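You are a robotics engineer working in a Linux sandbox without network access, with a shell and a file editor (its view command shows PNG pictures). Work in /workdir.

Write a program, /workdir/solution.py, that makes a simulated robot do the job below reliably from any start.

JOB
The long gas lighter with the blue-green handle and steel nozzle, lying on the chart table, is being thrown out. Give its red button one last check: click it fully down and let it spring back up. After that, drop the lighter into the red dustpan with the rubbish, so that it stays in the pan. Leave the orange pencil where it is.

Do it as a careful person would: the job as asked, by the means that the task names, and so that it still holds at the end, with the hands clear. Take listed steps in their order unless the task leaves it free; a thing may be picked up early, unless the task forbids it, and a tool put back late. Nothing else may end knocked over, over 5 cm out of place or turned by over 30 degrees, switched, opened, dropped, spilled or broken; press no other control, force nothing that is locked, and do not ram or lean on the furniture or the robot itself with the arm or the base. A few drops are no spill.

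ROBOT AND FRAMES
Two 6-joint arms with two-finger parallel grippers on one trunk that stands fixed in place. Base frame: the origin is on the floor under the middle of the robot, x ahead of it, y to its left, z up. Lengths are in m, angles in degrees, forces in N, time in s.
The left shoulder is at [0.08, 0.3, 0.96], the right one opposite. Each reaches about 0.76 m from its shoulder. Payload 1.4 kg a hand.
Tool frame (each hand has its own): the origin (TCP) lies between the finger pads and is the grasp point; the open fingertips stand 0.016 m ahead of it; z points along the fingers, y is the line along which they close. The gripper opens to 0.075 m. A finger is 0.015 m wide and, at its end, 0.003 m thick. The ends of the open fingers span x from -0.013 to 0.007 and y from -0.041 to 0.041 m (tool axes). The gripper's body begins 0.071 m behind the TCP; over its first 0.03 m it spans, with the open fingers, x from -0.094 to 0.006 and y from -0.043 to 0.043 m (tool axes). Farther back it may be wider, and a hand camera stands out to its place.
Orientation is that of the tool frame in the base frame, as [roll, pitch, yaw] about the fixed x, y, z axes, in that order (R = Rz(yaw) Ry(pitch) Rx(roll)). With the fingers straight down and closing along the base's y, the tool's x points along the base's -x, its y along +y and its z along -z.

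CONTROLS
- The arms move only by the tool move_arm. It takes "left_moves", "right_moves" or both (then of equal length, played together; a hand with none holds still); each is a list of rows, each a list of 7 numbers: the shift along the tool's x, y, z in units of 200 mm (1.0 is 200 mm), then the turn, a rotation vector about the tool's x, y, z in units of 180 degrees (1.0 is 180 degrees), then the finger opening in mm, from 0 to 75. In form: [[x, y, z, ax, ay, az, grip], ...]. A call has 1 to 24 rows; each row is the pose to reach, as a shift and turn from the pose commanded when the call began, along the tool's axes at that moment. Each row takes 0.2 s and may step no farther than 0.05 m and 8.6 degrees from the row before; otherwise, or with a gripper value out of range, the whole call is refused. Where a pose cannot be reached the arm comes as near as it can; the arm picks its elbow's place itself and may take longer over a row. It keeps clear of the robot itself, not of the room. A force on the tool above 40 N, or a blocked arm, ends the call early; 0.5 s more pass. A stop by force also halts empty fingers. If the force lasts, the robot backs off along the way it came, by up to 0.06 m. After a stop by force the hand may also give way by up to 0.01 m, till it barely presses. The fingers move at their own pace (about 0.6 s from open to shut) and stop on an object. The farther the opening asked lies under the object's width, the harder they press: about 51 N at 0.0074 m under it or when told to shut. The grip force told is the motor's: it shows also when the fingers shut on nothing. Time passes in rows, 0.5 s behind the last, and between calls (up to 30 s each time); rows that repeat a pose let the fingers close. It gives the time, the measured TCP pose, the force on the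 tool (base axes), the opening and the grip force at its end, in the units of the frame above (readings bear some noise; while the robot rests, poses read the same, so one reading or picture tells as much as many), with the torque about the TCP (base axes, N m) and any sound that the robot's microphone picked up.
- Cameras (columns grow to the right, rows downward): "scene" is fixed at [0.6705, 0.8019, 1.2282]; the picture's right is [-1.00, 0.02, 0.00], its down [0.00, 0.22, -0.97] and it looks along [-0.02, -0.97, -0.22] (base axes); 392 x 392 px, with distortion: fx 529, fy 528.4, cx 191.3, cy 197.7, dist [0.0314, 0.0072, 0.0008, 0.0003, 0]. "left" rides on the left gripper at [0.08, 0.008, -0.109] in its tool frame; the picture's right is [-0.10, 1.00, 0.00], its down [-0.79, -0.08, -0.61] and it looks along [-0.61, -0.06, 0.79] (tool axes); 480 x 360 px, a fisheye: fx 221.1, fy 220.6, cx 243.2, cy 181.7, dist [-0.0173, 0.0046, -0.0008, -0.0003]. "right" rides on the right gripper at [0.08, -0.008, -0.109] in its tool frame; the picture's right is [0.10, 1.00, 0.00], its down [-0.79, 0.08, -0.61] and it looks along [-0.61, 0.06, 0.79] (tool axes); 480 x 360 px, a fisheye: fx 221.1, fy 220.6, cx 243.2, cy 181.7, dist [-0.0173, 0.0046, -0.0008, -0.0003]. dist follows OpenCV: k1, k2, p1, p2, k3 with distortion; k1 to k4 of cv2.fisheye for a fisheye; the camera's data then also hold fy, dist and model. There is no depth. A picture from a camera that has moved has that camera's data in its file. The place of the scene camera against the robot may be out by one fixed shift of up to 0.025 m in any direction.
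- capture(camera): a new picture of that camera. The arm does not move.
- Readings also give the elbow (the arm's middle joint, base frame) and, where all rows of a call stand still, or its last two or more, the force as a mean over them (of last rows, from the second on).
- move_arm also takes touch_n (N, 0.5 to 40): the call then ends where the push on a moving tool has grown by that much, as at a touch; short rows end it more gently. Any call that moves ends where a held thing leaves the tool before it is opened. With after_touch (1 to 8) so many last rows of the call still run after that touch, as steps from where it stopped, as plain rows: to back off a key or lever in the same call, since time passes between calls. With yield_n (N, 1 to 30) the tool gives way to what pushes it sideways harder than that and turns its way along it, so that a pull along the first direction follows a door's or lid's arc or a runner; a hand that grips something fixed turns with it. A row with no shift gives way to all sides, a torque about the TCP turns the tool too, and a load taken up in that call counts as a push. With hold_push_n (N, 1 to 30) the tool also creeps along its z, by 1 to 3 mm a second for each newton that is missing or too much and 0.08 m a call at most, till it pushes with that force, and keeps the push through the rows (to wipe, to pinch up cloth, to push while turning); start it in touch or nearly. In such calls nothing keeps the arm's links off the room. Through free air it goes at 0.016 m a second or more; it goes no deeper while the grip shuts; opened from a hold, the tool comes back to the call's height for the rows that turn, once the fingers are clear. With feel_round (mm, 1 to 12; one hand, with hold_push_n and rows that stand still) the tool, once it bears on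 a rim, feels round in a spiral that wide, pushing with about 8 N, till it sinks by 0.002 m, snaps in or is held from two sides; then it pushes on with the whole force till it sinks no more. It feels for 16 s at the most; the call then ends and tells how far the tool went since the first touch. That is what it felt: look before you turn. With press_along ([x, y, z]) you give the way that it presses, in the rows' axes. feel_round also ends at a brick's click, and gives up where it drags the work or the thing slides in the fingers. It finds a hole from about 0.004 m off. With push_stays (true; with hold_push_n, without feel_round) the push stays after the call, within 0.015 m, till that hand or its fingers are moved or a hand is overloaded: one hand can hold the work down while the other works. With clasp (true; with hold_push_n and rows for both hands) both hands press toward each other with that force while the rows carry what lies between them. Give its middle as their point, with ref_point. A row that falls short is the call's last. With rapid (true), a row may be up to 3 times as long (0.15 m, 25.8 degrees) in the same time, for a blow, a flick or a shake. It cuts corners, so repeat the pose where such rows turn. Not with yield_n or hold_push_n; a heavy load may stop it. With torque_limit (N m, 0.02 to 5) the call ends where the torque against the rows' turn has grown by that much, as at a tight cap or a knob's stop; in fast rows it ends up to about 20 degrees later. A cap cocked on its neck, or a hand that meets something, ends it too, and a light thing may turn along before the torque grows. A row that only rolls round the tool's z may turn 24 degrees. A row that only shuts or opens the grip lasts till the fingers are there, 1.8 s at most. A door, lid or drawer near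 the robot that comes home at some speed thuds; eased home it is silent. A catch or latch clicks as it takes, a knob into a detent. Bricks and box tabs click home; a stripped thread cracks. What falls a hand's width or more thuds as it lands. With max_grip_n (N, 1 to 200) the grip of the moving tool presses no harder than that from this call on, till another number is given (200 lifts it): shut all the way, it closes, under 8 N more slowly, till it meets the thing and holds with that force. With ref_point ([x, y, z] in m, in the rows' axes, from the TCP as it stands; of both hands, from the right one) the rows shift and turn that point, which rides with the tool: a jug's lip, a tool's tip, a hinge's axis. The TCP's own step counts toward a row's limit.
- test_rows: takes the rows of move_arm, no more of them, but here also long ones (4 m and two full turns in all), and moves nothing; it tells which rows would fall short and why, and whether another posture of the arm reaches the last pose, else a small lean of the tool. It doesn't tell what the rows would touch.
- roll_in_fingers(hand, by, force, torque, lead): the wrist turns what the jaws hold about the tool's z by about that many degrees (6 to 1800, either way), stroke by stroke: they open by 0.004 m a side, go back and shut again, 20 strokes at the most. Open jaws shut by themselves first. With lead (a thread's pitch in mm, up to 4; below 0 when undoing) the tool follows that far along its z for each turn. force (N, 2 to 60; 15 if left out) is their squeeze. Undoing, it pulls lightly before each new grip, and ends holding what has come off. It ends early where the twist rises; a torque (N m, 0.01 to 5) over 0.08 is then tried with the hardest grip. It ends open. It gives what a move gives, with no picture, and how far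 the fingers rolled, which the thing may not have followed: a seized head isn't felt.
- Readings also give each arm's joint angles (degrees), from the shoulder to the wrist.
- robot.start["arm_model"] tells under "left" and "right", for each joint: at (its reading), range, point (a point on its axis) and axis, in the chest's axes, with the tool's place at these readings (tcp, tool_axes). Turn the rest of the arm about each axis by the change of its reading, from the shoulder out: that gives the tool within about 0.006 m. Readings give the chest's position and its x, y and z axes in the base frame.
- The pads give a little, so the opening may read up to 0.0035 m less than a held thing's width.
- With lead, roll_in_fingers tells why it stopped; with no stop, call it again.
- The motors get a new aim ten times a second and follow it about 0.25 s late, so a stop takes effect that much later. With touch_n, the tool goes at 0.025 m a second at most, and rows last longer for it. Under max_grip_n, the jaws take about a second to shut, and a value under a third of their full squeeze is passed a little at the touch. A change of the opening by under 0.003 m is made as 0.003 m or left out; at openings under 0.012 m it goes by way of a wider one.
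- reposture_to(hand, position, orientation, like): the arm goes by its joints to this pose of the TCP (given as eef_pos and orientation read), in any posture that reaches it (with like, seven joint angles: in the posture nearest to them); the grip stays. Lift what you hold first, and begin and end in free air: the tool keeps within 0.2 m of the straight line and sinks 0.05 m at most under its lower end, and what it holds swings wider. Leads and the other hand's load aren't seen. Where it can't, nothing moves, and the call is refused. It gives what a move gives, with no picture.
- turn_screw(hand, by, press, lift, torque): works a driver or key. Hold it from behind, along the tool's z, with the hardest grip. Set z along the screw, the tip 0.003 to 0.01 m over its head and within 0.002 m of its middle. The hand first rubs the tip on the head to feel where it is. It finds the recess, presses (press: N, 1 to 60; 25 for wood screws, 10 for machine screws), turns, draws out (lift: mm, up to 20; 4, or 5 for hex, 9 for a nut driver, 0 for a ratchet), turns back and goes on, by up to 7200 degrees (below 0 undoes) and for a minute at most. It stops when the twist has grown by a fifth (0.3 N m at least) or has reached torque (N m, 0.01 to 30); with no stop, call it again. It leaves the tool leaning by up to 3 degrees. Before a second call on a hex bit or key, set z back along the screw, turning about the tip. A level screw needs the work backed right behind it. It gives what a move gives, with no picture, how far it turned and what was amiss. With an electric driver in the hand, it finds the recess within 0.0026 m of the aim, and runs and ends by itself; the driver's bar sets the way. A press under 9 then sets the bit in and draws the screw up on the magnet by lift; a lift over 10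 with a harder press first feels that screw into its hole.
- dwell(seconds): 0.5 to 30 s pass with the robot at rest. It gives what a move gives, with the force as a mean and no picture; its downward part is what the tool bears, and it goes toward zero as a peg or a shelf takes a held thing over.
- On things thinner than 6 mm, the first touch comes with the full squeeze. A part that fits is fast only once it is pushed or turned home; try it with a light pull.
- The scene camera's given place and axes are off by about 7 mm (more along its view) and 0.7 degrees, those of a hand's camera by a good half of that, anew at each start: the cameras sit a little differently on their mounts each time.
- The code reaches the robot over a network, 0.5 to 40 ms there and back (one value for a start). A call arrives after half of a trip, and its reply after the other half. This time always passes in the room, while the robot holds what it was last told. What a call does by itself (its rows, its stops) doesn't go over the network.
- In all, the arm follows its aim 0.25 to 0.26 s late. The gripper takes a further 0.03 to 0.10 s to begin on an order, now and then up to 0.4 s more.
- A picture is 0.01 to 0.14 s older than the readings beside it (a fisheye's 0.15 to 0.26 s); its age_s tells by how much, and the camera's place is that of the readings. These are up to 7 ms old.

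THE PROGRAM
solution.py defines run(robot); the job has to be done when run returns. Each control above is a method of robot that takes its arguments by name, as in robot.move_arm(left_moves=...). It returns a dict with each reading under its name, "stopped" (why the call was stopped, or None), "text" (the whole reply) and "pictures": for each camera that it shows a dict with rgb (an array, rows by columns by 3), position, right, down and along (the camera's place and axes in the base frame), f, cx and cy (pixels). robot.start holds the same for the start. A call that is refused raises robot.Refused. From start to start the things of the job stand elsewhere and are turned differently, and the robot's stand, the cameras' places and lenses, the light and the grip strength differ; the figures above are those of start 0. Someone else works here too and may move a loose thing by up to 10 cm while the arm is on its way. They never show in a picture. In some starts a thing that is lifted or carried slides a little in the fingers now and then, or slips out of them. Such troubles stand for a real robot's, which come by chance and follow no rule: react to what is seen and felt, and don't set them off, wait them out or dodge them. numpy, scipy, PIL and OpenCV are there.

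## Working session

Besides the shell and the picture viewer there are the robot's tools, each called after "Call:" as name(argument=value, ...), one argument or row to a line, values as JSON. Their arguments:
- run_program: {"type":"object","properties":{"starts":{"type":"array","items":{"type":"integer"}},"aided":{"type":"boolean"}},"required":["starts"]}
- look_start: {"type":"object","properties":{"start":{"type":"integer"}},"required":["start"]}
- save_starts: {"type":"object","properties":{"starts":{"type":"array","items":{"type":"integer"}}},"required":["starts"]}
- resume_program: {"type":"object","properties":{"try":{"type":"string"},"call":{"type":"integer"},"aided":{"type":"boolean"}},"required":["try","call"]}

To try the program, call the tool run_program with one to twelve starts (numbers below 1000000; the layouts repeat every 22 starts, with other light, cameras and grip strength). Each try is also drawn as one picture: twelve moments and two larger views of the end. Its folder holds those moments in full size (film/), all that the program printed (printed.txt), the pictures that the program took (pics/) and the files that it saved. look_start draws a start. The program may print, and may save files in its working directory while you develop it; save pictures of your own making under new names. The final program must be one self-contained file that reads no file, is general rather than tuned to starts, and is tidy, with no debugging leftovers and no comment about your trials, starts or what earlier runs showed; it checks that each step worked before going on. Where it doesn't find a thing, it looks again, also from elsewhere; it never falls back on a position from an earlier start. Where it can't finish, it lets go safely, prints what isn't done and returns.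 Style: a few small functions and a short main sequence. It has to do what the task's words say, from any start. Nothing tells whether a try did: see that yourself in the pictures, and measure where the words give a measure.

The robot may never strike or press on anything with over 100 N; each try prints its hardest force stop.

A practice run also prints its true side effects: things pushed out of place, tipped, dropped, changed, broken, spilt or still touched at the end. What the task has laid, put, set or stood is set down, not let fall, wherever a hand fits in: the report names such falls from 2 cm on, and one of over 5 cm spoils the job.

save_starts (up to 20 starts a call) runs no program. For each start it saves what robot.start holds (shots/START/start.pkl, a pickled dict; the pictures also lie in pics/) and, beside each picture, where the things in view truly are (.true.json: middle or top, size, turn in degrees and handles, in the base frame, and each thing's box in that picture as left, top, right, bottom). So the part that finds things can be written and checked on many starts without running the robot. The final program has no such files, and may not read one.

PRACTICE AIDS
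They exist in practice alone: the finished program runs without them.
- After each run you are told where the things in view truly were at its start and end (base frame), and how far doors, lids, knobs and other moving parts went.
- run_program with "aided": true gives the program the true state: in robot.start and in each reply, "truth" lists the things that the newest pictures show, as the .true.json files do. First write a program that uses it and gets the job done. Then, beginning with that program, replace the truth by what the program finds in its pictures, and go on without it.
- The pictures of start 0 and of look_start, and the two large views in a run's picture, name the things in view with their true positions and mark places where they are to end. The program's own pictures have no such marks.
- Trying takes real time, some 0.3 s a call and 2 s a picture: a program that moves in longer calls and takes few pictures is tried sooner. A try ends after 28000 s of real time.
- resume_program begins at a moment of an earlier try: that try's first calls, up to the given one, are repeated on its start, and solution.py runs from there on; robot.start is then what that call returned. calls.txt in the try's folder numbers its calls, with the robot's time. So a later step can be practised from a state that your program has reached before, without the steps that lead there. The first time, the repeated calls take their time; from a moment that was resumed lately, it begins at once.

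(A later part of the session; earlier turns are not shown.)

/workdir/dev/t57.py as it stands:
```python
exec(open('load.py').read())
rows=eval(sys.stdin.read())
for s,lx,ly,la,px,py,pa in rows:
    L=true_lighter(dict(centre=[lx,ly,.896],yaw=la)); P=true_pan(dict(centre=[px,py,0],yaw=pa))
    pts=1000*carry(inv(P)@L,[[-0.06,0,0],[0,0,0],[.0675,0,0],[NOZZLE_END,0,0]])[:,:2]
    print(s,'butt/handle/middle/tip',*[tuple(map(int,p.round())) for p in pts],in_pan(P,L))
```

Call:
run_program(
  starts=[500,501,502,503,504,505,506,507,508,509,510],
)

```text
start 500: the program ran to its end; ended at 349 s after 280 calls; force stops 0; side effects: none; picture: runs/033_start500/film.png
truly, at the start (base frame, m): lighter button middle [0.627, 0.15, 0.909], slid to -0.0 (shut 0.0, open 0.003); long gas lighter middle [0.598, 0.166, 0.892], turned 152.0 degrees; dustpan middle [0.617, -0.152, 0.912], turned -30.0 degrees; pilot book door latch middle [0.455, -0.258, 0.84], turned to 0.0 degrees (shut 0.0, open 90.0); portable radio middle [0.7, -0.4, 1.015], turned -90.0 degrees; harbour chart middle [0.65, 0.54, 0.88], its own corners [[0.489, 0.742, 0.88], [0.511, 0.322, 0.88], [0.811, 0.338, 0.881], [0.789, 0.758, 0.88]], 100% lying open; top chart drawer middle [0.628, 0.53, 0.743], slid to 0.0 (shut 0.0, open 0.336); chart pencil middle [0.782, 0.18, 0.884], turned -90.0 degrees; top navigation drawer middle [0.631, 0.01, 0.724], slid to 0.0 (shut 0.0, open 0.336); pilot book door middle [0.471, -0.339, 0.476], turned to 0.0 degrees (shut 0.0, open 105.0); fourth chart drawer middle [0.628, 0.53, 0.597], slid to -0.0 (shut 0.0, open 0.336)
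truly, at the end (base frame, m): lighter button middle [0.657, -0.198, 0.913], slid to -0.0 (shut 0.0, open 0.003); long gas lighter middle [0.688, -0.189, 0.896], turned 17.0 degrees; dustpan middle [0.617, -0.152, 0.912], turned -30.0 degrees; pilot book door latch middle [0.455, -0.258, 0.84], turned to 0.0 degrees (shut 0.0, open 90.0); portable radio middle [0.7, -0.4, 1.015], turned -90.0 degrees; harbour chart middle [0.65, 0.54, 0.88], its own corners [[0.489, 0.742, 0.88], [0.511, 0.322, 0.88], [0.811, 0.338, 0.881], [0.789, 0.758, 0.88]], 100% lying open
truly, parts that move: lighter button slides from 0 (shut) to 3 (open) mm: -0 at the start, -0 to 3 on the way, -0 at the end; pilot book door latch turns from 0 (shut) to 90 (open) degrees: 0 at the start, 0 to 0 on the way, 0 at the end; top chart drawer slides from 0 (shut) to 336 (open) mm: 0 at the start, 0 to 0 on the way, 0 at the end; top navigation drawer slides from 0 (shut) to 336 (open) mm: 0 at the start, 0 to 0 on the way, 0 at the end; pilot book door turns from 0 (shut) to 105 (open) degrees: 0 at the start, 0 to 0 on the way, 0 at the end; fourth chart drawer slides from 0 (shut) to 336 (open) mm: -0 at the start, -0 to -0 on the way, -0 at the end; plotter power button slides from 0 (shut) to 3 (open) mm: -0 at the start, -0 to -0 on the way, -0 at the end; plotter mark button slides from 0 (shut) to 3 (open) mm: -0 at the start, -0 to -0 on the way, -0 at the end

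start 501: the program ran to its end; ended at 84 s after 67 calls; force stops 0; side effects: none; picture: runs/033_start501/film.png
truly, at the start (base frame, m): lighter button middle [0.563, 0.187, 0.909], slid to -0.0 (shut 0.0, open 0.003); long gas lighter middle [0.532, 0.195, 0.892], turned 165.0 degrees; dustpan middle [0.602, -0.084, 0.912], turned 33.0 degrees; pilot book door latch middle [0.405, -0.208, 0.84], turned to 0.0 degrees (shut 0.0, open 90.0); portable radio middle [0.65, -0.35, 1.015], turned -90.0 degrees; top navigation drawer middle [0.581, 0.06, 0.724], slid to 0.0 (shut 0.0, open 0.336); harbour chart middle [0.6, 0.59, 0.88], its own corners [[0.439, 0.792, 0.88], [0.461, 0.372, 0.88], [0.761, 0.388, 0.881], [0.739, 0.808, 0.88]], 100% lying open; top chart drawer middle [0.578, 0.58, 0.743], slid to 0.0 (shut 0.0, open 0.336); chart pencil middle [0.716, 0.23, 0.884], turned -90.0 degrees; pilot book door middle [0.421, -0.289, 0.476], turned to 0.0 degrees (shut 0.0, open 105.0)
truly, at the end (base frame, m): lighter button middle [0.653, -0.061, 0.913], slid to -0.0 (shut 0.0, open 0.003); long gas lighter middle [0.66, -0.029, 0.896], turned 77.0 degrees; dustpan middle [0.602, -0.084, 0.912], turned 34.0 degrees; pilot book door latch middle [0.405, -0.208, 0.84], turned to 0.0 degrees (shut 0.0, open 90.0); portable radio middle [0.65, -0.35, 1.015], turned -90.0 degrees; harbour chart middle [0.6, 0.59, 0.88], its own corners [[0.439, 0.792, 0.88], [0.461, 0.372, 0.88], [0.761, 0.388, 0.881], [0.739, 0.808, 0.88]], 100% lying open
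truly, parts that move: lighter button slides from 0 (shut) to 3 (open) mm: -0 at the start, -0 to 3 on the way, -0 at the end; pilot book door latch turns from 0 (shut) to 90 (open) degrees: 0 at the start, 0 to 0 on the way, 0 at the end; top navigation drawer slides from 0 (shut) to 336 (open) mm: 0 at the start, 0 to 0 on the way, 0 at the end; top chart drawer slides from 0 (shut) to 336 (open) mm: 0 at the start, 0 to 0 on the way, 0 at the end; pilot book door turns from 0 (shut) to 105 (open) degrees: 0 at the start, 0 to 0 on the way, 0 at the end; plotter mark button slides from 0 (shut) to 3 (open) mm: -0 at the start, -0 to -0 on the way, -0 at the end; plotter power button slides from 0 (shut) to 3 (open) mm: -0 at the start, -0 to -0 on the way, -0 at the end; plotter clear button slides from 0 (shut) to 3 (open) mm: -0 at the start, -0 to -0 on the way, -0 at the end

start 502: the program ran to its end; ended at 204 s after 133 calls; force stops 0; side effects: none; picture: runs/033_start502/film.png
truly, at the start (base frame, m): lighter button middle [0.47, 0.069, 0.909], slid to -0.0 (shut 0.0, open 0.003); long gas lighter middle [0.47, 0.036, 0.892], turned -90.0 degrees; dustpan middle [0.674, -0.117, 0.912], turned -82.0 degrees; pilot book door latch middle [0.405, -0.208, 0.84], turned to 0.0 degrees (shut 0.0, open 90.0); portable radio middle [0.65, -0.35, 1.015], turned -90.0 degrees; chart pencil middle [0.65, 0.174, 0.884], turned -90.0 degrees; top navigation drawer middle [0.581, 0.06, 0.724], slid to 0.0 (shut 0.0, open 0.336); harbour chart middle [0.6, 0.59, 0.88], its own corners [[0.439, 0.792, 0.88], [0.461, 0.372, 0.88], [0.761, 0.388, 0.881], [0.739, 0.808, 0.88]], 100% lying open; top chart drawer middle [0.578, 0.58,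 0.743], slid to 0.0 (shut 0.0, open 0.336); pilot book door middle [0.421, -0.289, 0.476], turned to 0.0 degrees (shut 0.0, open 105.0)
truly, at the end (base frame, m): lighter button middle [0.653, -0.189, 0.898], slid to -0.0 (shut 0.0, open 0.003); long gas lighter middle [0.69, -0.192, 0.898], turned -34.0 degrees; dustpan middle [0.674, -0.117, 0.912], turned -82.0 degrees; pilot book door latch middle [0.405, -0.208, 0.84], turned to 0.0 degrees (shut 0.0, open 90.0); portable radio middle [0.65, -0.35, 1.015], turned -90.0 degrees; harbour chart middle [0.6, 0.59, 0.88], its own corners [[0.439, 0.792, 0.88], [0.461, 0.372, 0.88], [0.761, 0.388, 0.881], [0.739, 0.808, 0.88]], 100% lying open
truly, parts that move: lighter button slides from 0 (shut) to 3 (open) mm: -0 at the start, -0 to 3 on the way, -0 at the end; pilot book door latch turns from 0 (shut) to 90 (open) degrees: 0 at the start, 0 to 0 on the way, 0 at the end; top navigation drawer slides from 0 (shut) to 336 (open) mm: 0 at the start, 0 to 0 on the way, 0 at the end; top chart drawer slides from 0 (shut) to 336 (open) mm: 0 at the start, 0 to 0 on the way, 0 at the end; pilot book door turns from 0 (shut) to 105 (open) degrees: 0 at the start, 0 to 0 on the way, 0 at the end; plotter mark button slides from 0 (shut) to 3 (open) mm: -0 at the start, -0 to -0 on the way, -0 at the end; plotter clear button slides from 0 (shut) to 3 (open) mm: -0 at the start, -0 to -0 on the way, -0 at the end; plotter power button slides from 0 (shut) to 3 (open) mm: -0 at the start, -0 to -0 on the way, -0 at the end

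start 503: the program ran to its end; ended at 82 s after 61 calls; force stops 0; side effects: none; picture: runs/033_start503/film.png
truly, at the start (base frame, m): lighter button middle [0.42, 0.047, 0.909], slid to -0.0 (shut 0.0, open 0.003); long gas lighter middle [0.42, 0.014, 0.892], turned -90.0 degrees; dustpan middle [0.557, -0.127, 0.912], turned -90.0 degrees; pilot book door latch middle [0.355, -0.208, 0.84], turned to 0.0 degrees (shut 0.0, open 90.0); portable radio middle [0.6, -0.35, 1.015], turned -90.0 degrees; chart pencil middle [0.6, 0.152, 0.884], turned -90.0 degrees; top navigation drawer middle [0.531, 0.06, 0.724], slid to 0.0 (shut 0.0, open 0.336); harbour chart middle [0.55, 0.59, 0.88], its own corners [[0.389, 0.792, 0.88], [0.411, 0.372, 0.88], [0.711, 0.388, 0.881], [0.689, 0.808, 0.88]], 100% lying open; top chart drawer middle [0.528, 0.58, 0.743], slid to 0.0 (shut 0.0, open 0.336); pilot book door middle [0.371, -0.289, 0.476], turned to 0.0 degrees (shut 0.0, open 105.0)
truly, at the end (base frame, m): lighter button middle [0.58, -0.178, 0.913], slid to -0.0 (shut 0.0, open 0.003); long gas lighter middle [0.555, -0.199, 0.896], turned -140.0 degrees; dustpan middle [0.557, -0.127, 0.912], turned -90.0 degrees; pilot book door latch middle [0.355, -0.208, 0.84], turned to 0.0 degrees (shut 0.0, open 90.0); portable radio middle [0.6, -0.35, 1.015], turned -90.0 degrees; chart pencil middle [0.6, 0.152, 0.884], turned -90.0 degrees; shoal depth knob middle [0.739, -0.345, 1.195], turned to 0.0 degrees (shut 0.0, open 150.0)
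truly, parts that move: lighter button slides from 0 (shut) to 3 (open) mm: -0 at the start, -0 to 3 on the way, -0 at the end; pilot book door latch turns from 0 (shut) to 90 (open) degrees: 0 at the start, 0 to 0 on the way, 0 at the end; top navigation drawer slides from 0 (shut) to 336 (open) mm: 0 at the start, 0 to 0 on the way, 0 at the end; top chart drawer slides from 0 (shut) to 336 (open) mm: 0 at the start, 0 to 0 on the way, 0 at the end; pilot book door turns from 0 (shut) to 105 (open) degrees: 0 at the start, 0 to 0 on the way, 0 at the end; plotter clear button slides from 0 (shut) to 3 (open) mm: -0 at the start, -0 to -0 on the way, -0 at the end; plotter mark button slides from 0 (shut) to 3 (open) mm: -0 at the start, -0 to -0 on the way, -0 at the end; echo sounder switch turns from -24 (shut) to 24 (open) degrees: -24 at the start, -24 to -24 on the way, -24 at the end

start 504: the program ran to its end; ended at 88 s after 69 calls; force stops 0; side effects: none; picture: runs/033_start504/film.png
truly, at the start (base frame, m): lighter button middle [0.567, 0.221, 0.909], slid to -0.0 (shut 0.0, open 0.003); long gas lighter middle [0.545, 0.245, 0.892], turned 132.0 degrees; dustpan middle [0.713, -0.079, 0.912], turned -163.0 degrees; pilot book door latch middle [0.455, -0.208, 0.84], turned to 0.0 degrees (shut 0.0, open 90.0); portable radio middle [0.7, -0.35, 1.015], turned -90.0 degrees; chart pencil middle [0.731, 0.23, 0.884], turned -90.0 degrees; top navigation drawer middle [0.631, 0.06, 0.724], slid to 0.0 (shut 0.0, open 0.336); harbour chart middle [0.65, 0.59, 0.88], its own corners [[0.489, 0.792, 0.88], [0.511, 0.372, 0.88], [0.811, 0.388, 0.881], [0.789, 0.808, 0.88]], 100% lying open; top chart drawer middle [0.628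, 0.58, 0.743], slid to 0.0 (shut 0.0, open 0.336); pilot book door middle [0.471, -0.289, 0.476], turned to 0.0 degrees (shut 0.0, open 105.0)
truly, at the end (base frame, m): lighter button middle [0.663, -0.086, 0.913], slid to -0.0 (shut 0.0, open 0.003); long gas lighter middle [0.647, -0.114, 0.896], turned -120.0 degrees; dustpan middle [0.713, -0.079, 0.912], turned -163.0 degrees; pilot book door latch middle [0.455, -0.208, 0.84], turned to 0.0 degrees (shut 0.0, open 90.0); portable radio middle [0.7, -0.35, 1.015], turned -90.0 degrees
truly, parts that move: lighter button slides from 0 (shut) to 3 (open) mm: -0 at the start, -0 to 3 on the way, -0 at the end; pilot book door latch turns from 0 (shut) to 90 (open) degrees: 0 at the start, 0 to 0 on the way, 0 at the end; top navigation drawer slides from 0 (shut) to 336 (open) mm: 0 at the start, 0 to 0 on the way, 0 at the end; top chart drawer slides from 0 (shut) to 336 (open) mm: 0 at the start, 0 to 0 on the way, 0 at the end; pilot book door turns from 0 (shut) to 105 (open) degrees: 0 at the start, 0 to 0 on the way, 0 at the end; plotter power button slides from 0 (shut) to 3 (open) mm: -0 at the start, -0 to -0 on the way, -0 at the end; plotter mark button slides from 0 (shut) to 3 (open) mm: -0 at the start, -0 to -0 on the way, -0 at the end; plotter clear button slides from 0 (shut) to 3 (open) mm: -0 at the start, -0 to -0 on the way, -0 at the end

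start 505: the program ran to its end; ended at 129 s after 98 calls; force stops 0; side effects: none; picture: runs/033_start505/film.png
truly, at the start (base frame, m): lighter button middle [0.476, 0.151, 0.909], slid to -0.0 (shut 0.0, open 0.003); long gas lighter middle [0.503, 0.17, 0.892], turned 36.0 degrees; dustpan middle [0.687, -0.128, 0.912], turned 94.0 degrees; pilot book door latch middle [0.355, -0.208, 0.84], turned to 0.0 degrees (shut 0.0, open 90.0); portable radio middle [0.6, -0.35, 1.015], turned -90.0 degrees; top navigation drawer middle [0.531, 0.06, 0.724], slid to 0.0 (shut 0.0, open 0.336); harbour chart middle [0.55, 0.59, 0.88], its own corners [[0.389, 0.792, 0.88], [0.411, 0.372, 0.88], [0.711, 0.388, 0.881], [0.689, 0.808, 0.88]], 100% lying open; top chart drawer middle [0.528, 0.58, 0.743], slid to 0.0 (shut 0.0, open 0.336); chart pencil middle [0.699, 0.23, 0.884], turned -90.0 degrees; pilot book door middle [0.371, -0.289, 0.476], turned to 0.0 degrees (shut 0.0, open 105.0)
truly, at the end (base frame, m): lighter button middle [0.663, -0.066, 0.913], slid to -0.0 (shut 0.0, open 0.003); long gas lighter middle [0.686, -0.043, 0.896], turned 47.0 degrees; dustpan middle [0.687, -0.128, 0.912], turned 94.0 degrees; pilot book door latch middle [0.355, -0.208, 0.84], turned to 0.0 degrees (shut 0.0, open 90.0); portable radio middle [0.6, -0.35, 1.015], turned -90.0 degrees; harbour chart middle [0.55, 0.59, 0.88], its own corners [[0.389, 0.792, 0.88], [0.411, 0.372, 0.88], [0.711, 0.388, 0.881], [0.689, 0.808, 0.88]], 100% lying open; shoal depth knob middle [0.739, -0.345, 1.195], turned to 0.0 degrees (shut 0.0, open 150.0)
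truly, parts that move: lighter button slides from 0 (shut) to 3 (open) mm: -0 at the start, -0 to 3 on the way, -0 at the end; pilot book door latch turns from 0 (shut) to 90 (open) degrees: 0 at the start, 0 to 0 on the way, 0 at the end; top navigation drawer slides from 0 (shut) to 336 (open) mm: 0 at the start, 0 to 0 on the way, 0 at the end; top chart drawer slides from 0 (shut) to 336 (open) mm: 0 at the start, 0 to 0 on the way, 0 at the end; pilot book door turns from 0 (shut) to 105 (open) degrees: 0 at the start, 0 to 0 on the way, 0 at the end; plotter mark button slides from 0 (shut) to 3 (open) mm: -0 at the start, -0 to -0 on the way, -0 at the end; plotter power button slides from 0 (shut) to 3 (open) mm: -0 at the start, -0 to -0 on the way, -0 at the end; plotter clear button slides from 0 (shut) to 3 (open) mm: -0 at the start, -0 to -0 on the way, -0 at the end

start 506: the program ran to its end; ended at 101 s after 89 calls; force stops 0; side effects: none; picture: runs/033_start506/film.png
truly, at the start (base frame, m): lighter button middle [0.492, 0.131, 0.909], slid to -0.0 (shut 0.0, open 0.003); long gas lighter middle [0.497, 0.099, 0.892], turned -83.0 degrees; dustpan middle [0.743, 0.034, 0.912], turned 171.0 degrees; pilot book door latch middle [0.455, -0.158, 0.84], turned to 0.0 degrees (shut 0.0, open 90.0); chart pencil middle [0.7, 0.319, 0.884], turned -90.0 degrees; portable radio middle [0.7, -0.3, 1.015], turned -90.0 degrees; top navigation drawer middle [0.631, 0.11, 0.724], slid to 0.0 (shut 0.0, open 0.336); pilot book door middle [0.471, -0.239, 0.476], turned to 0.0 degrees (shut 0.0, open 105.0); harbour chart middle [0.65, 0.64, 0.88], its own corners [[0.489, 0.842, 0.88], [0.511, 0.422, 0.88], [0.811, 0.438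, 0.881], [0.789, 0.858, 0.88]], 100% lying open; top chart drawer middle [0.628, 0.63, 0.743], slid to 0.0 (shut 0.0, open 0.336)
truly, at the end (base frame, m): lighter button middle [0.725, 0.023, 0.898], slid to -0.0 (shut 0.0, open 0.003); long gas lighter middle [0.69, 0.014, 0.898], turned -139.0 degrees; dustpan middle [0.744, 0.034, 0.912], turned 171.0 degrees; pilot book door latch middle [0.455, -0.158, 0.84], turned to 0.0 degrees (shut 0.0, open 90.0); portable radio middle [0.7, -0.3, 1.015], turned -90.0 degrees
truly, parts that move: lighter button slides from 0 (shut) to 3 (open) mm: -0 at the start, -0 to 3 on the way, -0 at the end; pilot book door latch turns from 0 (shut) to 90 (open) degrees: 0 at the start, 0 to 0 on the way, 0 at the end; top navigation drawer slides from 0 (shut) to 336 (open) mm: 0 at the start, 0 to 0 on the way, 0 at the end; pilot book door turns from 0 (shut) to 105 (open) degrees: 0 at the start, 0 to 0 on the way, 0 at the end; top chart drawer slides from 0 (shut) to 336 (open) mm: 0 at the start, 0 to 0 on the way, 0 at the end; plotter clear button slides from 0 (shut) to 3 (open) mm: -0 at the start, -0 to -0 on the way, -0 at the end; plotter mark button slides from 0 (shut) to 3 (open) mm: -0 at the start, -0 to -0 on the way, -0 at the end; plotter power button slides from 0 (shut) to 3 (open) mm: -0 at the start, -0 to -0 on the way, -0 at the end

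start 507: the program ran to its end; ended at 78 s after 64 calls; force stops 0; side effects: none; picture: runs/033_start507/film.png
truly, at the start (base frame, m): lighter button middle [0.436, 0.175, 0.909], slid to -0.0 (shut 0.0, open 0.003); long gas lighter middle [0.436, 0.142, 0.892], turned -90.0 degrees; dustpan middle [0.691, -0.036, 0.912], turned 162.0 degrees; pilot book door latch middle [0.405, -0.158, 0.84], turned to 0.0 degrees (shut 0.0, open 90.0); chart pencil middle [0.616, 0.28, 0.884], turned -90.0 degrees; portable radio middle [0.65, -0.3, 1.015], turned -90.0 degrees; top navigation drawer middle [0.581, 0.11, 0.724], slid to 0.0 (shut 0.0, open 0.336); pilot book door middle [0.421, -0.239, 0.476], turned to 0.0 degrees (shut 0.0, open 105.0); harbour chart middle [0.6, 0.64, 0.88], its own corners [[0.439, 0.842, 0.88], [0.461, 0.422, 0.88], [0.761, 0.438, 0.881], [0.739, 0.858, 0.88]], 100% lying open
truly, at the end (base frame, m): lighter button middle [0.655, -0.008, 0.913], slid to -0.0 (shut 0.0, open 0.003); long gas lighter middle [0.626, -0.024, 0.896], turned -151.0 degrees; dustpan middle [0.691, -0.036, 0.912], turned 162.0 degrees; pilot book door latch middle [0.405, -0.158, 0.84], turned to 0.0 degrees (shut 0.0, open 90.0); portable radio middle [0.65, -0.3, 1.015], turned -90.0 degrees; chart pencil middle [0.616, 0.28, 0.884], turned -90.0 degrees
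truly, parts that move: lighter button slides from 0 (shut) to 3 (open) mm: -0 at the start, -0 to 3 on the way, -0 at the end; pilot book door latch turns from 0 (shut) to 90 (open) degrees: 0 at the start, 0 to 0 on the way, 0 at the end; top navigation drawer slides from 0 (shut) to 336 (open) mm: 0 at the start, 0 to 0 on the way, 0 at the end; pilot book door turns from 0 (shut) to 105 (open) degrees: 0 at the start, 0 to 0 on the way, 0 at the end; plotter mark button slides from 0 (shut) to 3 (open) mm: -0 at the start, -0 to -0 on the way, -0 at the end; plotter power button slides from 0 (shut) to 3 (open) mm: -0 at the start, -0 to -0 on the way, -0 at the end; plotter clear button slides from 0 (shut) to 3 (open) mm: -0 at the start, -0 to -0 on the way, -0 at the end; third navigation drawer slides from 0 (shut) to 336 (open) mm: 0 at the start, 0 to 0 on the way, 0 at the end

start 508: the program ran to its end; ended at 140 s after 106 calls; force stops 0; side effects: none; picture: runs/033_start508/film.png
truly, at the start (base frame, m): lighter button middle [0.465, 0.147, 0.909], slid to -0.0 (shut 0.0, open 0.003); long gas lighter middle [0.46, 0.179, 0.892], turned 99.0 degrees; dustpan middle [0.71, -0.128, 0.912], turned 88.0 degrees; pilot book door latch middle [0.405, -0.208, 0.84], turned to 0.0 degrees (shut 0.0, open 90.0); portable radio middle [0.65, -0.35, 1.015], turned -90.0 degrees; top navigation drawer middle [0.581, 0.06, 0.724], slid to 0.0 (shut 0.0, open 0.336); chart pencil middle [0.71, 0.23, 0.884], turned -90.0 degrees; harbour chart middle [0.6, 0.59, 0.88], its own corners [[0.439, 0.792, 0.88], [0.461, 0.372, 0.88], [0.761, 0.388, 0.881], [0.739, 0.808, 0.88]], 100% lying open; top chart drawer middle [0.578, 0.58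, 0.743], slid to 0.0 (shut 0.0, open 0.336); pilot book door middle [0.421, -0.289, 0.476], turned to 0.0 degrees (shut 0.0, open 105.0)
truly, at the end (base frame, m): lighter button middle [0.69, -0.067, 0.913], slid to -0.0 (shut 0.0, open 0.003); long gas lighter middle [0.715, -0.045, 0.896], turned 42.0 degrees; dustpan middle [0.71, -0.128, 0.912], turned 88.0 degrees; pilot book door latch middle [0.405, -0.208, 0.84], turned to 0.0 degrees (shut 0.0, open 90.0); portable radio middle [0.65, -0.35, 1.015], turned -90.0 degrees; harbour chart middle [0.6, 0.59, 0.88], its own corners [[0.439, 0.792, 0.88], [0.461, 0.372, 0.88], [0.761, 0.388, 0.881], [0.739, 0.808, 0.88]], 100% lying open
truly, parts that move: lighter button slides from 0 (shut) to 3 (open) mm: -0 at the start, -0 to 3 on the way, -0 at the end; pilot book door latch turns from 0 (shut) to 90 (open) degrees: 0 at the start, 0 to 0 on the way, 0 at the end; top navigation drawer slides from 0 (shut) to 336 (open) mm: 0 at the start, 0 to 0 on the way, 0 at the end; top chart drawer slides from 0 (shut) to 336 (open) mm: 0 at the start, 0 to 0 on the way, 0 at the end; pilot book door turns from 0 (shut) to 105 (open) degrees: 0 at the start, 0 to 0 on the way, 0 at the end; plotter power button slides from 0 (shut) to 3 (open) mm: -0 at the start, -0 to -0 on the way, -0 at the end; plotter mark button slides from 0 (shut) to 3 (open) mm: -0 at the start, -0 to -0 on the way, -0 at the end; plotter clear button slides from 0 (shut) to 3 (open) mm: -0 at the start, -0 to -0 on the way, -0 at the end

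start 509: the program ran to its end; ended at 105 s after 80 calls; force stops 0; side effects: none; picture: runs/033_start509/film.png
truly, at the start (base frame, m): lighter button middle [0.598, -0.224, 0.909], slid to -0.0 (shut 0.0, open 0.003); long gas lighter middle [0.611, -0.253, 0.892], turned -66.0 degrees; dustpan middle [0.566, -0.569, 0.912], turned -135.0 degrees; pilot book door latch middle [0.21, -0.434, 0.84], turned to 0.0 degrees (shut 0.0, open 90.0); top navigation drawer middle [0.524, -0.368, 0.724], slid to 0.0 (shut 0.0, open 0.336); third navigation drawer middle [0.524, -0.368, 0.543], slid to 0.0 (shut 0.0, open 0.336)
truly, at the end (base frame, m): lighter button middle [0.513, -0.593, 0.913], slid to -0.0 (shut 0.0, open 0.003); long gas lighter middle [0.513, -0.625, 0.896], turned -89.0 degrees; dustpan middle [0.566, -0.569, 0.912], turned -135.0 degrees; pilot book door latch middle [0.21, -0.434, 0.84], turned to 0.0 degrees (shut 0.0, open 90.0); portable radio middle [0.283, -0.707, 1.015], turned -135.0 degrees; echo sounder switch middle [0.46, -0.721, 1.199], turned to -24.0 degrees (shut -24.0, open 24.0); plotter clear button middle [0.66, -0.532, 1.15], slid to -0.0 (shut 0.0, open 0.003); anchor watch knob middle [0.58, -0.606, 1.28], turned to 0.0 degrees (shut 0.0, open 150.0); plotter mark button middle [0.713, -0.479, 1.15], slid to -0.0 (shut 0.0, open 0.003); shoal depth knob middle [0.384, -0.802, 1.195], turned to 0.0 degrees (shut 0.0, open 150.0)
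truly, parts that move: lighter button slides from 0 (shut) to 3 (open) mm: -0 at the start, -0 to 3 on the way, -0 at the end; pilot book door latch turns from 0 (shut) to 90 (open) degrees: 0 at the start, 0 to 0 on the way, 0 at the end; top navigation drawer slides from 0 (shut) to 336 (open) mm: 0 at the start, 0 to 0 on the way, 0 at the end; third navigation drawer slides from 0 (shut) to 336 (open) mm: 0 at the start, 0 to 0 on the way, 0 at the end; plotter mark button slides from 0 (shut) to 3 (open) mm: -0 at the start, -0 to -0 on the way, -0 at the end; plotter clear button slides from 0 (shut) to 3 (open) mm: -0 at the start, -0 to -0 on the way, -0 at the end; plotter power button slides from 0 (shut) to 3 (open) mm: -0 at the start, -0 to -0 on the way, -0 at the end; echo sounder switch turns from -24 (shut) to 24 (open) degrees: -24 at the start, -24 to -24 on the way, -24 at the end

start 510: the program ran to its end; ended at 140 s after 106 calls; force stops 0; side effects: none; picture: runs/033_start510/film.png
truly, at the start (base frame, m): lighter button middle [0.57, 0.207, 0.909], slid to -0.0 (shut 0.0, open 0.003); long gas lighter middle [0.564, 0.239, 0.892], turned 101.0 degrees; dustpan middle [0.657, -0.092, 0.912], turned -90.0 degrees; pilot book door latch middle [0.455, -0.208, 0.84], turned to 0.0 degrees (shut 0.0, open 90.0); portable radio middle [0.7, -0.35, 1.015], turned -90.0 degrees; chart pencil middle [0.7, 0.19, 0.884], turned -90.0 degrees; top navigation drawer middle [0.631, 0.06, 0.724], slid to 0.0 (shut 0.0, open 0.336); harbour chart middle [0.65, 0.59, 0.88], its own corners [[0.489, 0.792, 0.88], [0.511, 0.372, 0.88], [0.811, 0.388, 0.881], [0.789, 0.808, 0.88]], 100% lying open; top chart drawer middle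 [0.628, 0.58, 0.743], slid to 0.0 (shut 0.0, open 0.336); pilot book door middle [0.471, -0.289, 0.476], turned to 0.0 degrees (shut 0.0, open 105.0)
truly, at the end (base frame, m): lighter button middle [0.646, -0.156, 0.913], slid to -0.0 (shut 0.0, open 0.003); long gas lighter middle [0.671, -0.178, 0.896], turned -41.0 degrees; dustpan middle [0.657, -0.095, 0.912], turned -90.0 degrees; pilot book door latch middle [0.455, -0.208, 0.84], turned to 0.0 degrees (shut 0.0, open 90.0); portable radio middle [0.7, -0.35, 1.015], turned -90.0 degrees
truly, parts that move: lighter button slides from 0 (shut) to 3 (open) mm: -0 at the start, -0 to 3 on the way, -0 at the end; pilot book door latch turns from 0 (shut) to 90 (open) degrees: 0 at the start, 0 to 0 on the way, 0 at the end; top navigation drawer slides from 0 (shut) to 336 (open) mm: 0 at the start, 0 to 0 on the way, 0 at the end; top chart drawer slides from 0 (shut) to 336 (open) mm: 0 at the start, 0 to 0 on the way, 0 at the end; pilot book door turns from 0 (shut) to 105 (open) degrees: 0 at the start, 0 to 0 on the way, 0 at the end; plotter power button slides from 0 (shut) to 3 (open) mm: -0 at the start, -0 to -0 on the way, -0 at the end; plotter mark button slides from 0 (shut) to 3 (open) mm: -0 at the start, -0 to -0 on the way, -0 at the end; plotter clear button slides from 0 (shut) to 3 (open) mm: -0 at the start, -0 to -0 on the way, -0 at the end
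```

```bash
cd /workdir; for d in runs/033_*; do echo "$d: $(wc -c < $d/printed.txt) $(cat $d/printed.txt)"; done; cd dev; echo "[(500,0.688,-0.189,17,0.617,-0.152,-30),(501,0.66,-0.029,77,0.602,-0.084,34),(502,0.69,-0.192,-34,0.674,-0.117,-82),(503,0.555,-0.199,-140,0.557,-0.127,-90),(504,0.647,-0.114,-120,0.713,-0.079,-163),(505,0.686,-0.043,47,0.687,-0.128,94),(506,0.69,0.014,-139,0.744,0.034,171),(507,0.626,-0.024,-151,0.691,-0.036,162),(508,0.715,-0.045,42,0.71,-0.128,88),(509,0.513,-0.625,-89,0.566,-0.569,-135),(510,0.671,-0.178,-41,0.657,-0.095,-90)]" | python t57.py; cat t52.py; ls ../runs/033_start500; head -20 ../runs/033_start500/calls.txt
```

```text
runs/033_start500: 0 
runs/033_start501: 0 
runs/033_start502: 0 
runs/033_start503: 0 
runs/033_start504: 0 
runs/033_start505: 0 
runs/033_start506: 0 
runs/033_start507: 0 
runs/033_start508: 0 
runs/033_start509: 0 
runs/033_start510: 0 
500 butt/handle/middle/tip (-48, -90) (-8, -46) (38, 3) (125, 97) True
501 butt/handle/middle/tip (-56, -74) (-12, -33) (37, 13) (131, 100) True
502 butt/handle/middle/tip (-50, -89) (-10, -45) (35, 5) (120, 100) True
503 butt/handle/middle/tip (-51, 96) (-13, 50) (31, -2) (112, -100) True
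504 butt/handle/middle/tip (-61, -73) (-18, -32) (32, 14) (125, 101) True
505 butt/handle/middle/tip (-44, 88) (-3, 44) (43, -5) (130, -98) True
506 butt/handle/middle/tip (-73, -69) (-35, -24) (9, 28) (91, 126) True
507 butt/handle/middle/tip (-63, -85) (-22, -41) (24, 9) (111, 102) True
508 butt/handle/middle/tip (-47, 90) (-5, 46) (42, -2) (130, -94) True
509 butt/handle/middle/tip (-53, -90) (-11, -46) (36, 2) (124, 94) True
510 butt/handle/middle/tip (-42, -82) (-3, -37) (41, 14) (125, 110) True
exec(open('load.py').read())
d=f'/workdir/runs/{sys.argv[1]}/'
caps=[l.split()[1] for l in open(d+'calls.txt') if 'capture' in l]
fs=[f for f in sorted(glob.glob(d+'pics/*.png')) if not os.path.basename(f).startswith('000')]
ims=[]
for t,f in list(zip(caps,fs))[int(sys.argv[2]):int(sys.argv[3])]:
    im=Image.open(f).convert('RGB').crop((60,0,420,270)).resize((200,150)); ImageDraw.Draw(im).text((3,3),t+' '+os.path.basename(f)[:5],fill=(255,255,0)); ims.append(im)
grid(ims,7,'/tmp/a.png'); print(len(fs))
calls.txt
film
film.png
pics
printed.txt
solution.py
1 1.3 s move_arm
2 3.5 s move_arm
3 4.6 s dwell
4 4.6 s capture
5 7.0 s move_arm
6 7.9 s move_arm
7 10.2 s move_arm
8 11.2 s dwell
9 11.2 s capture
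10 13.6 s move_arm
11 15.8 s move_arm
12 19.1 s move_arm
13 20.1 s dwell
14 20.1 s capture
15 21.4 s move_arm
16 22.2 s move_arm
17 23.3 s dwell
18 23.3 s capture
19 24.9 s move_arm
20 25.9 s dwell
```

View /workdir/runs/033_start500/film.png

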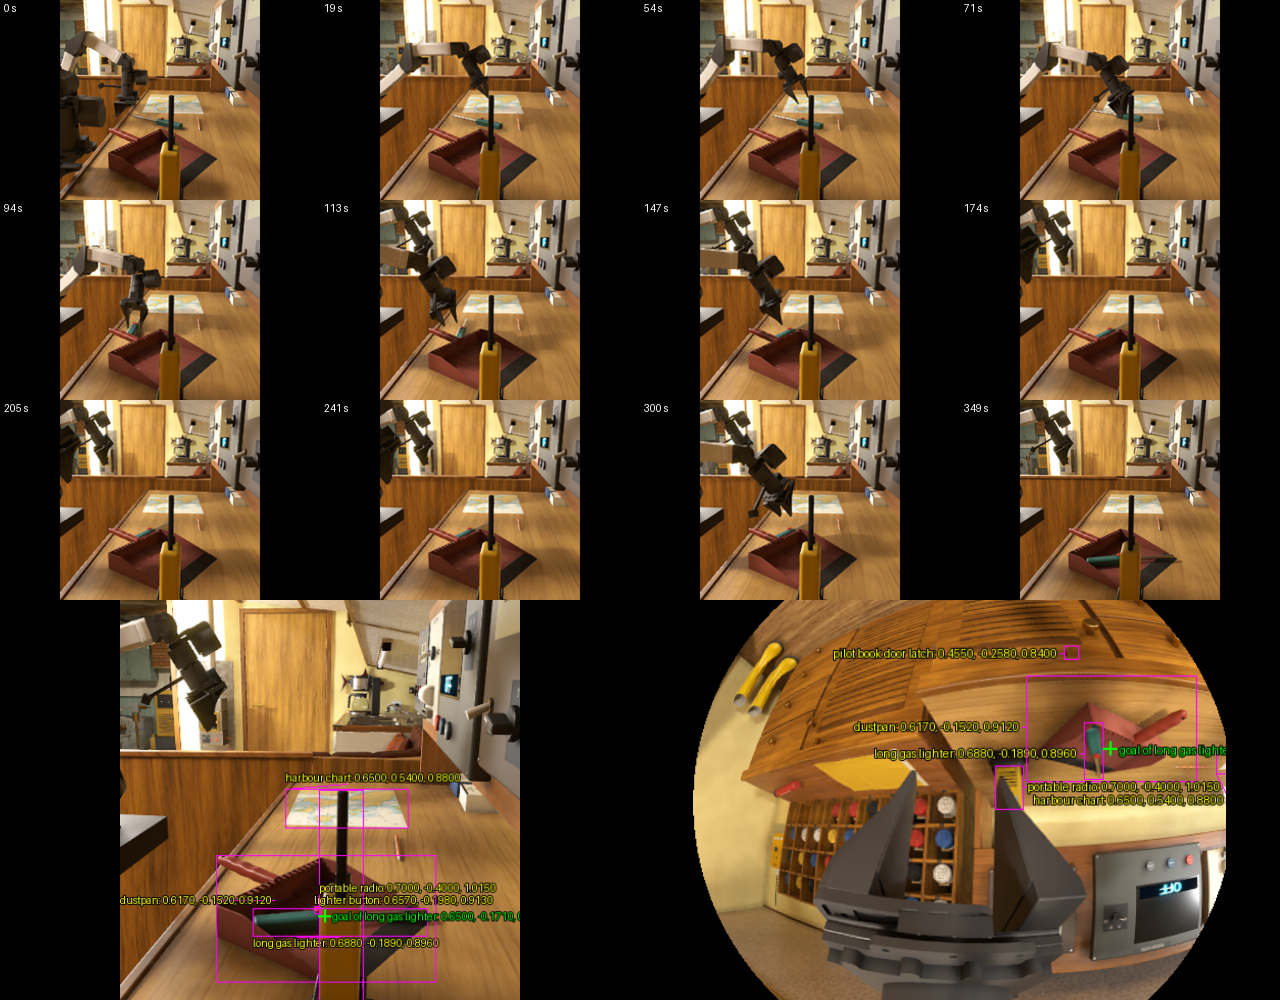

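```bash
cd /workdir/dev; python t52.py 033_start500 0 56; cp /tmp/a.png /tmp/s500.png; python t52.py 033_start502 0 49; cp /tmp/a.png /tmp/s502.png; python t52.py 033_start506 0 49; cp /tmp/a.png /tmp/s506.png; python t52.py 033_start510 0 49; cp /tmp/a.png /tmp/s510.png
```

```text
64
26
19
21
```

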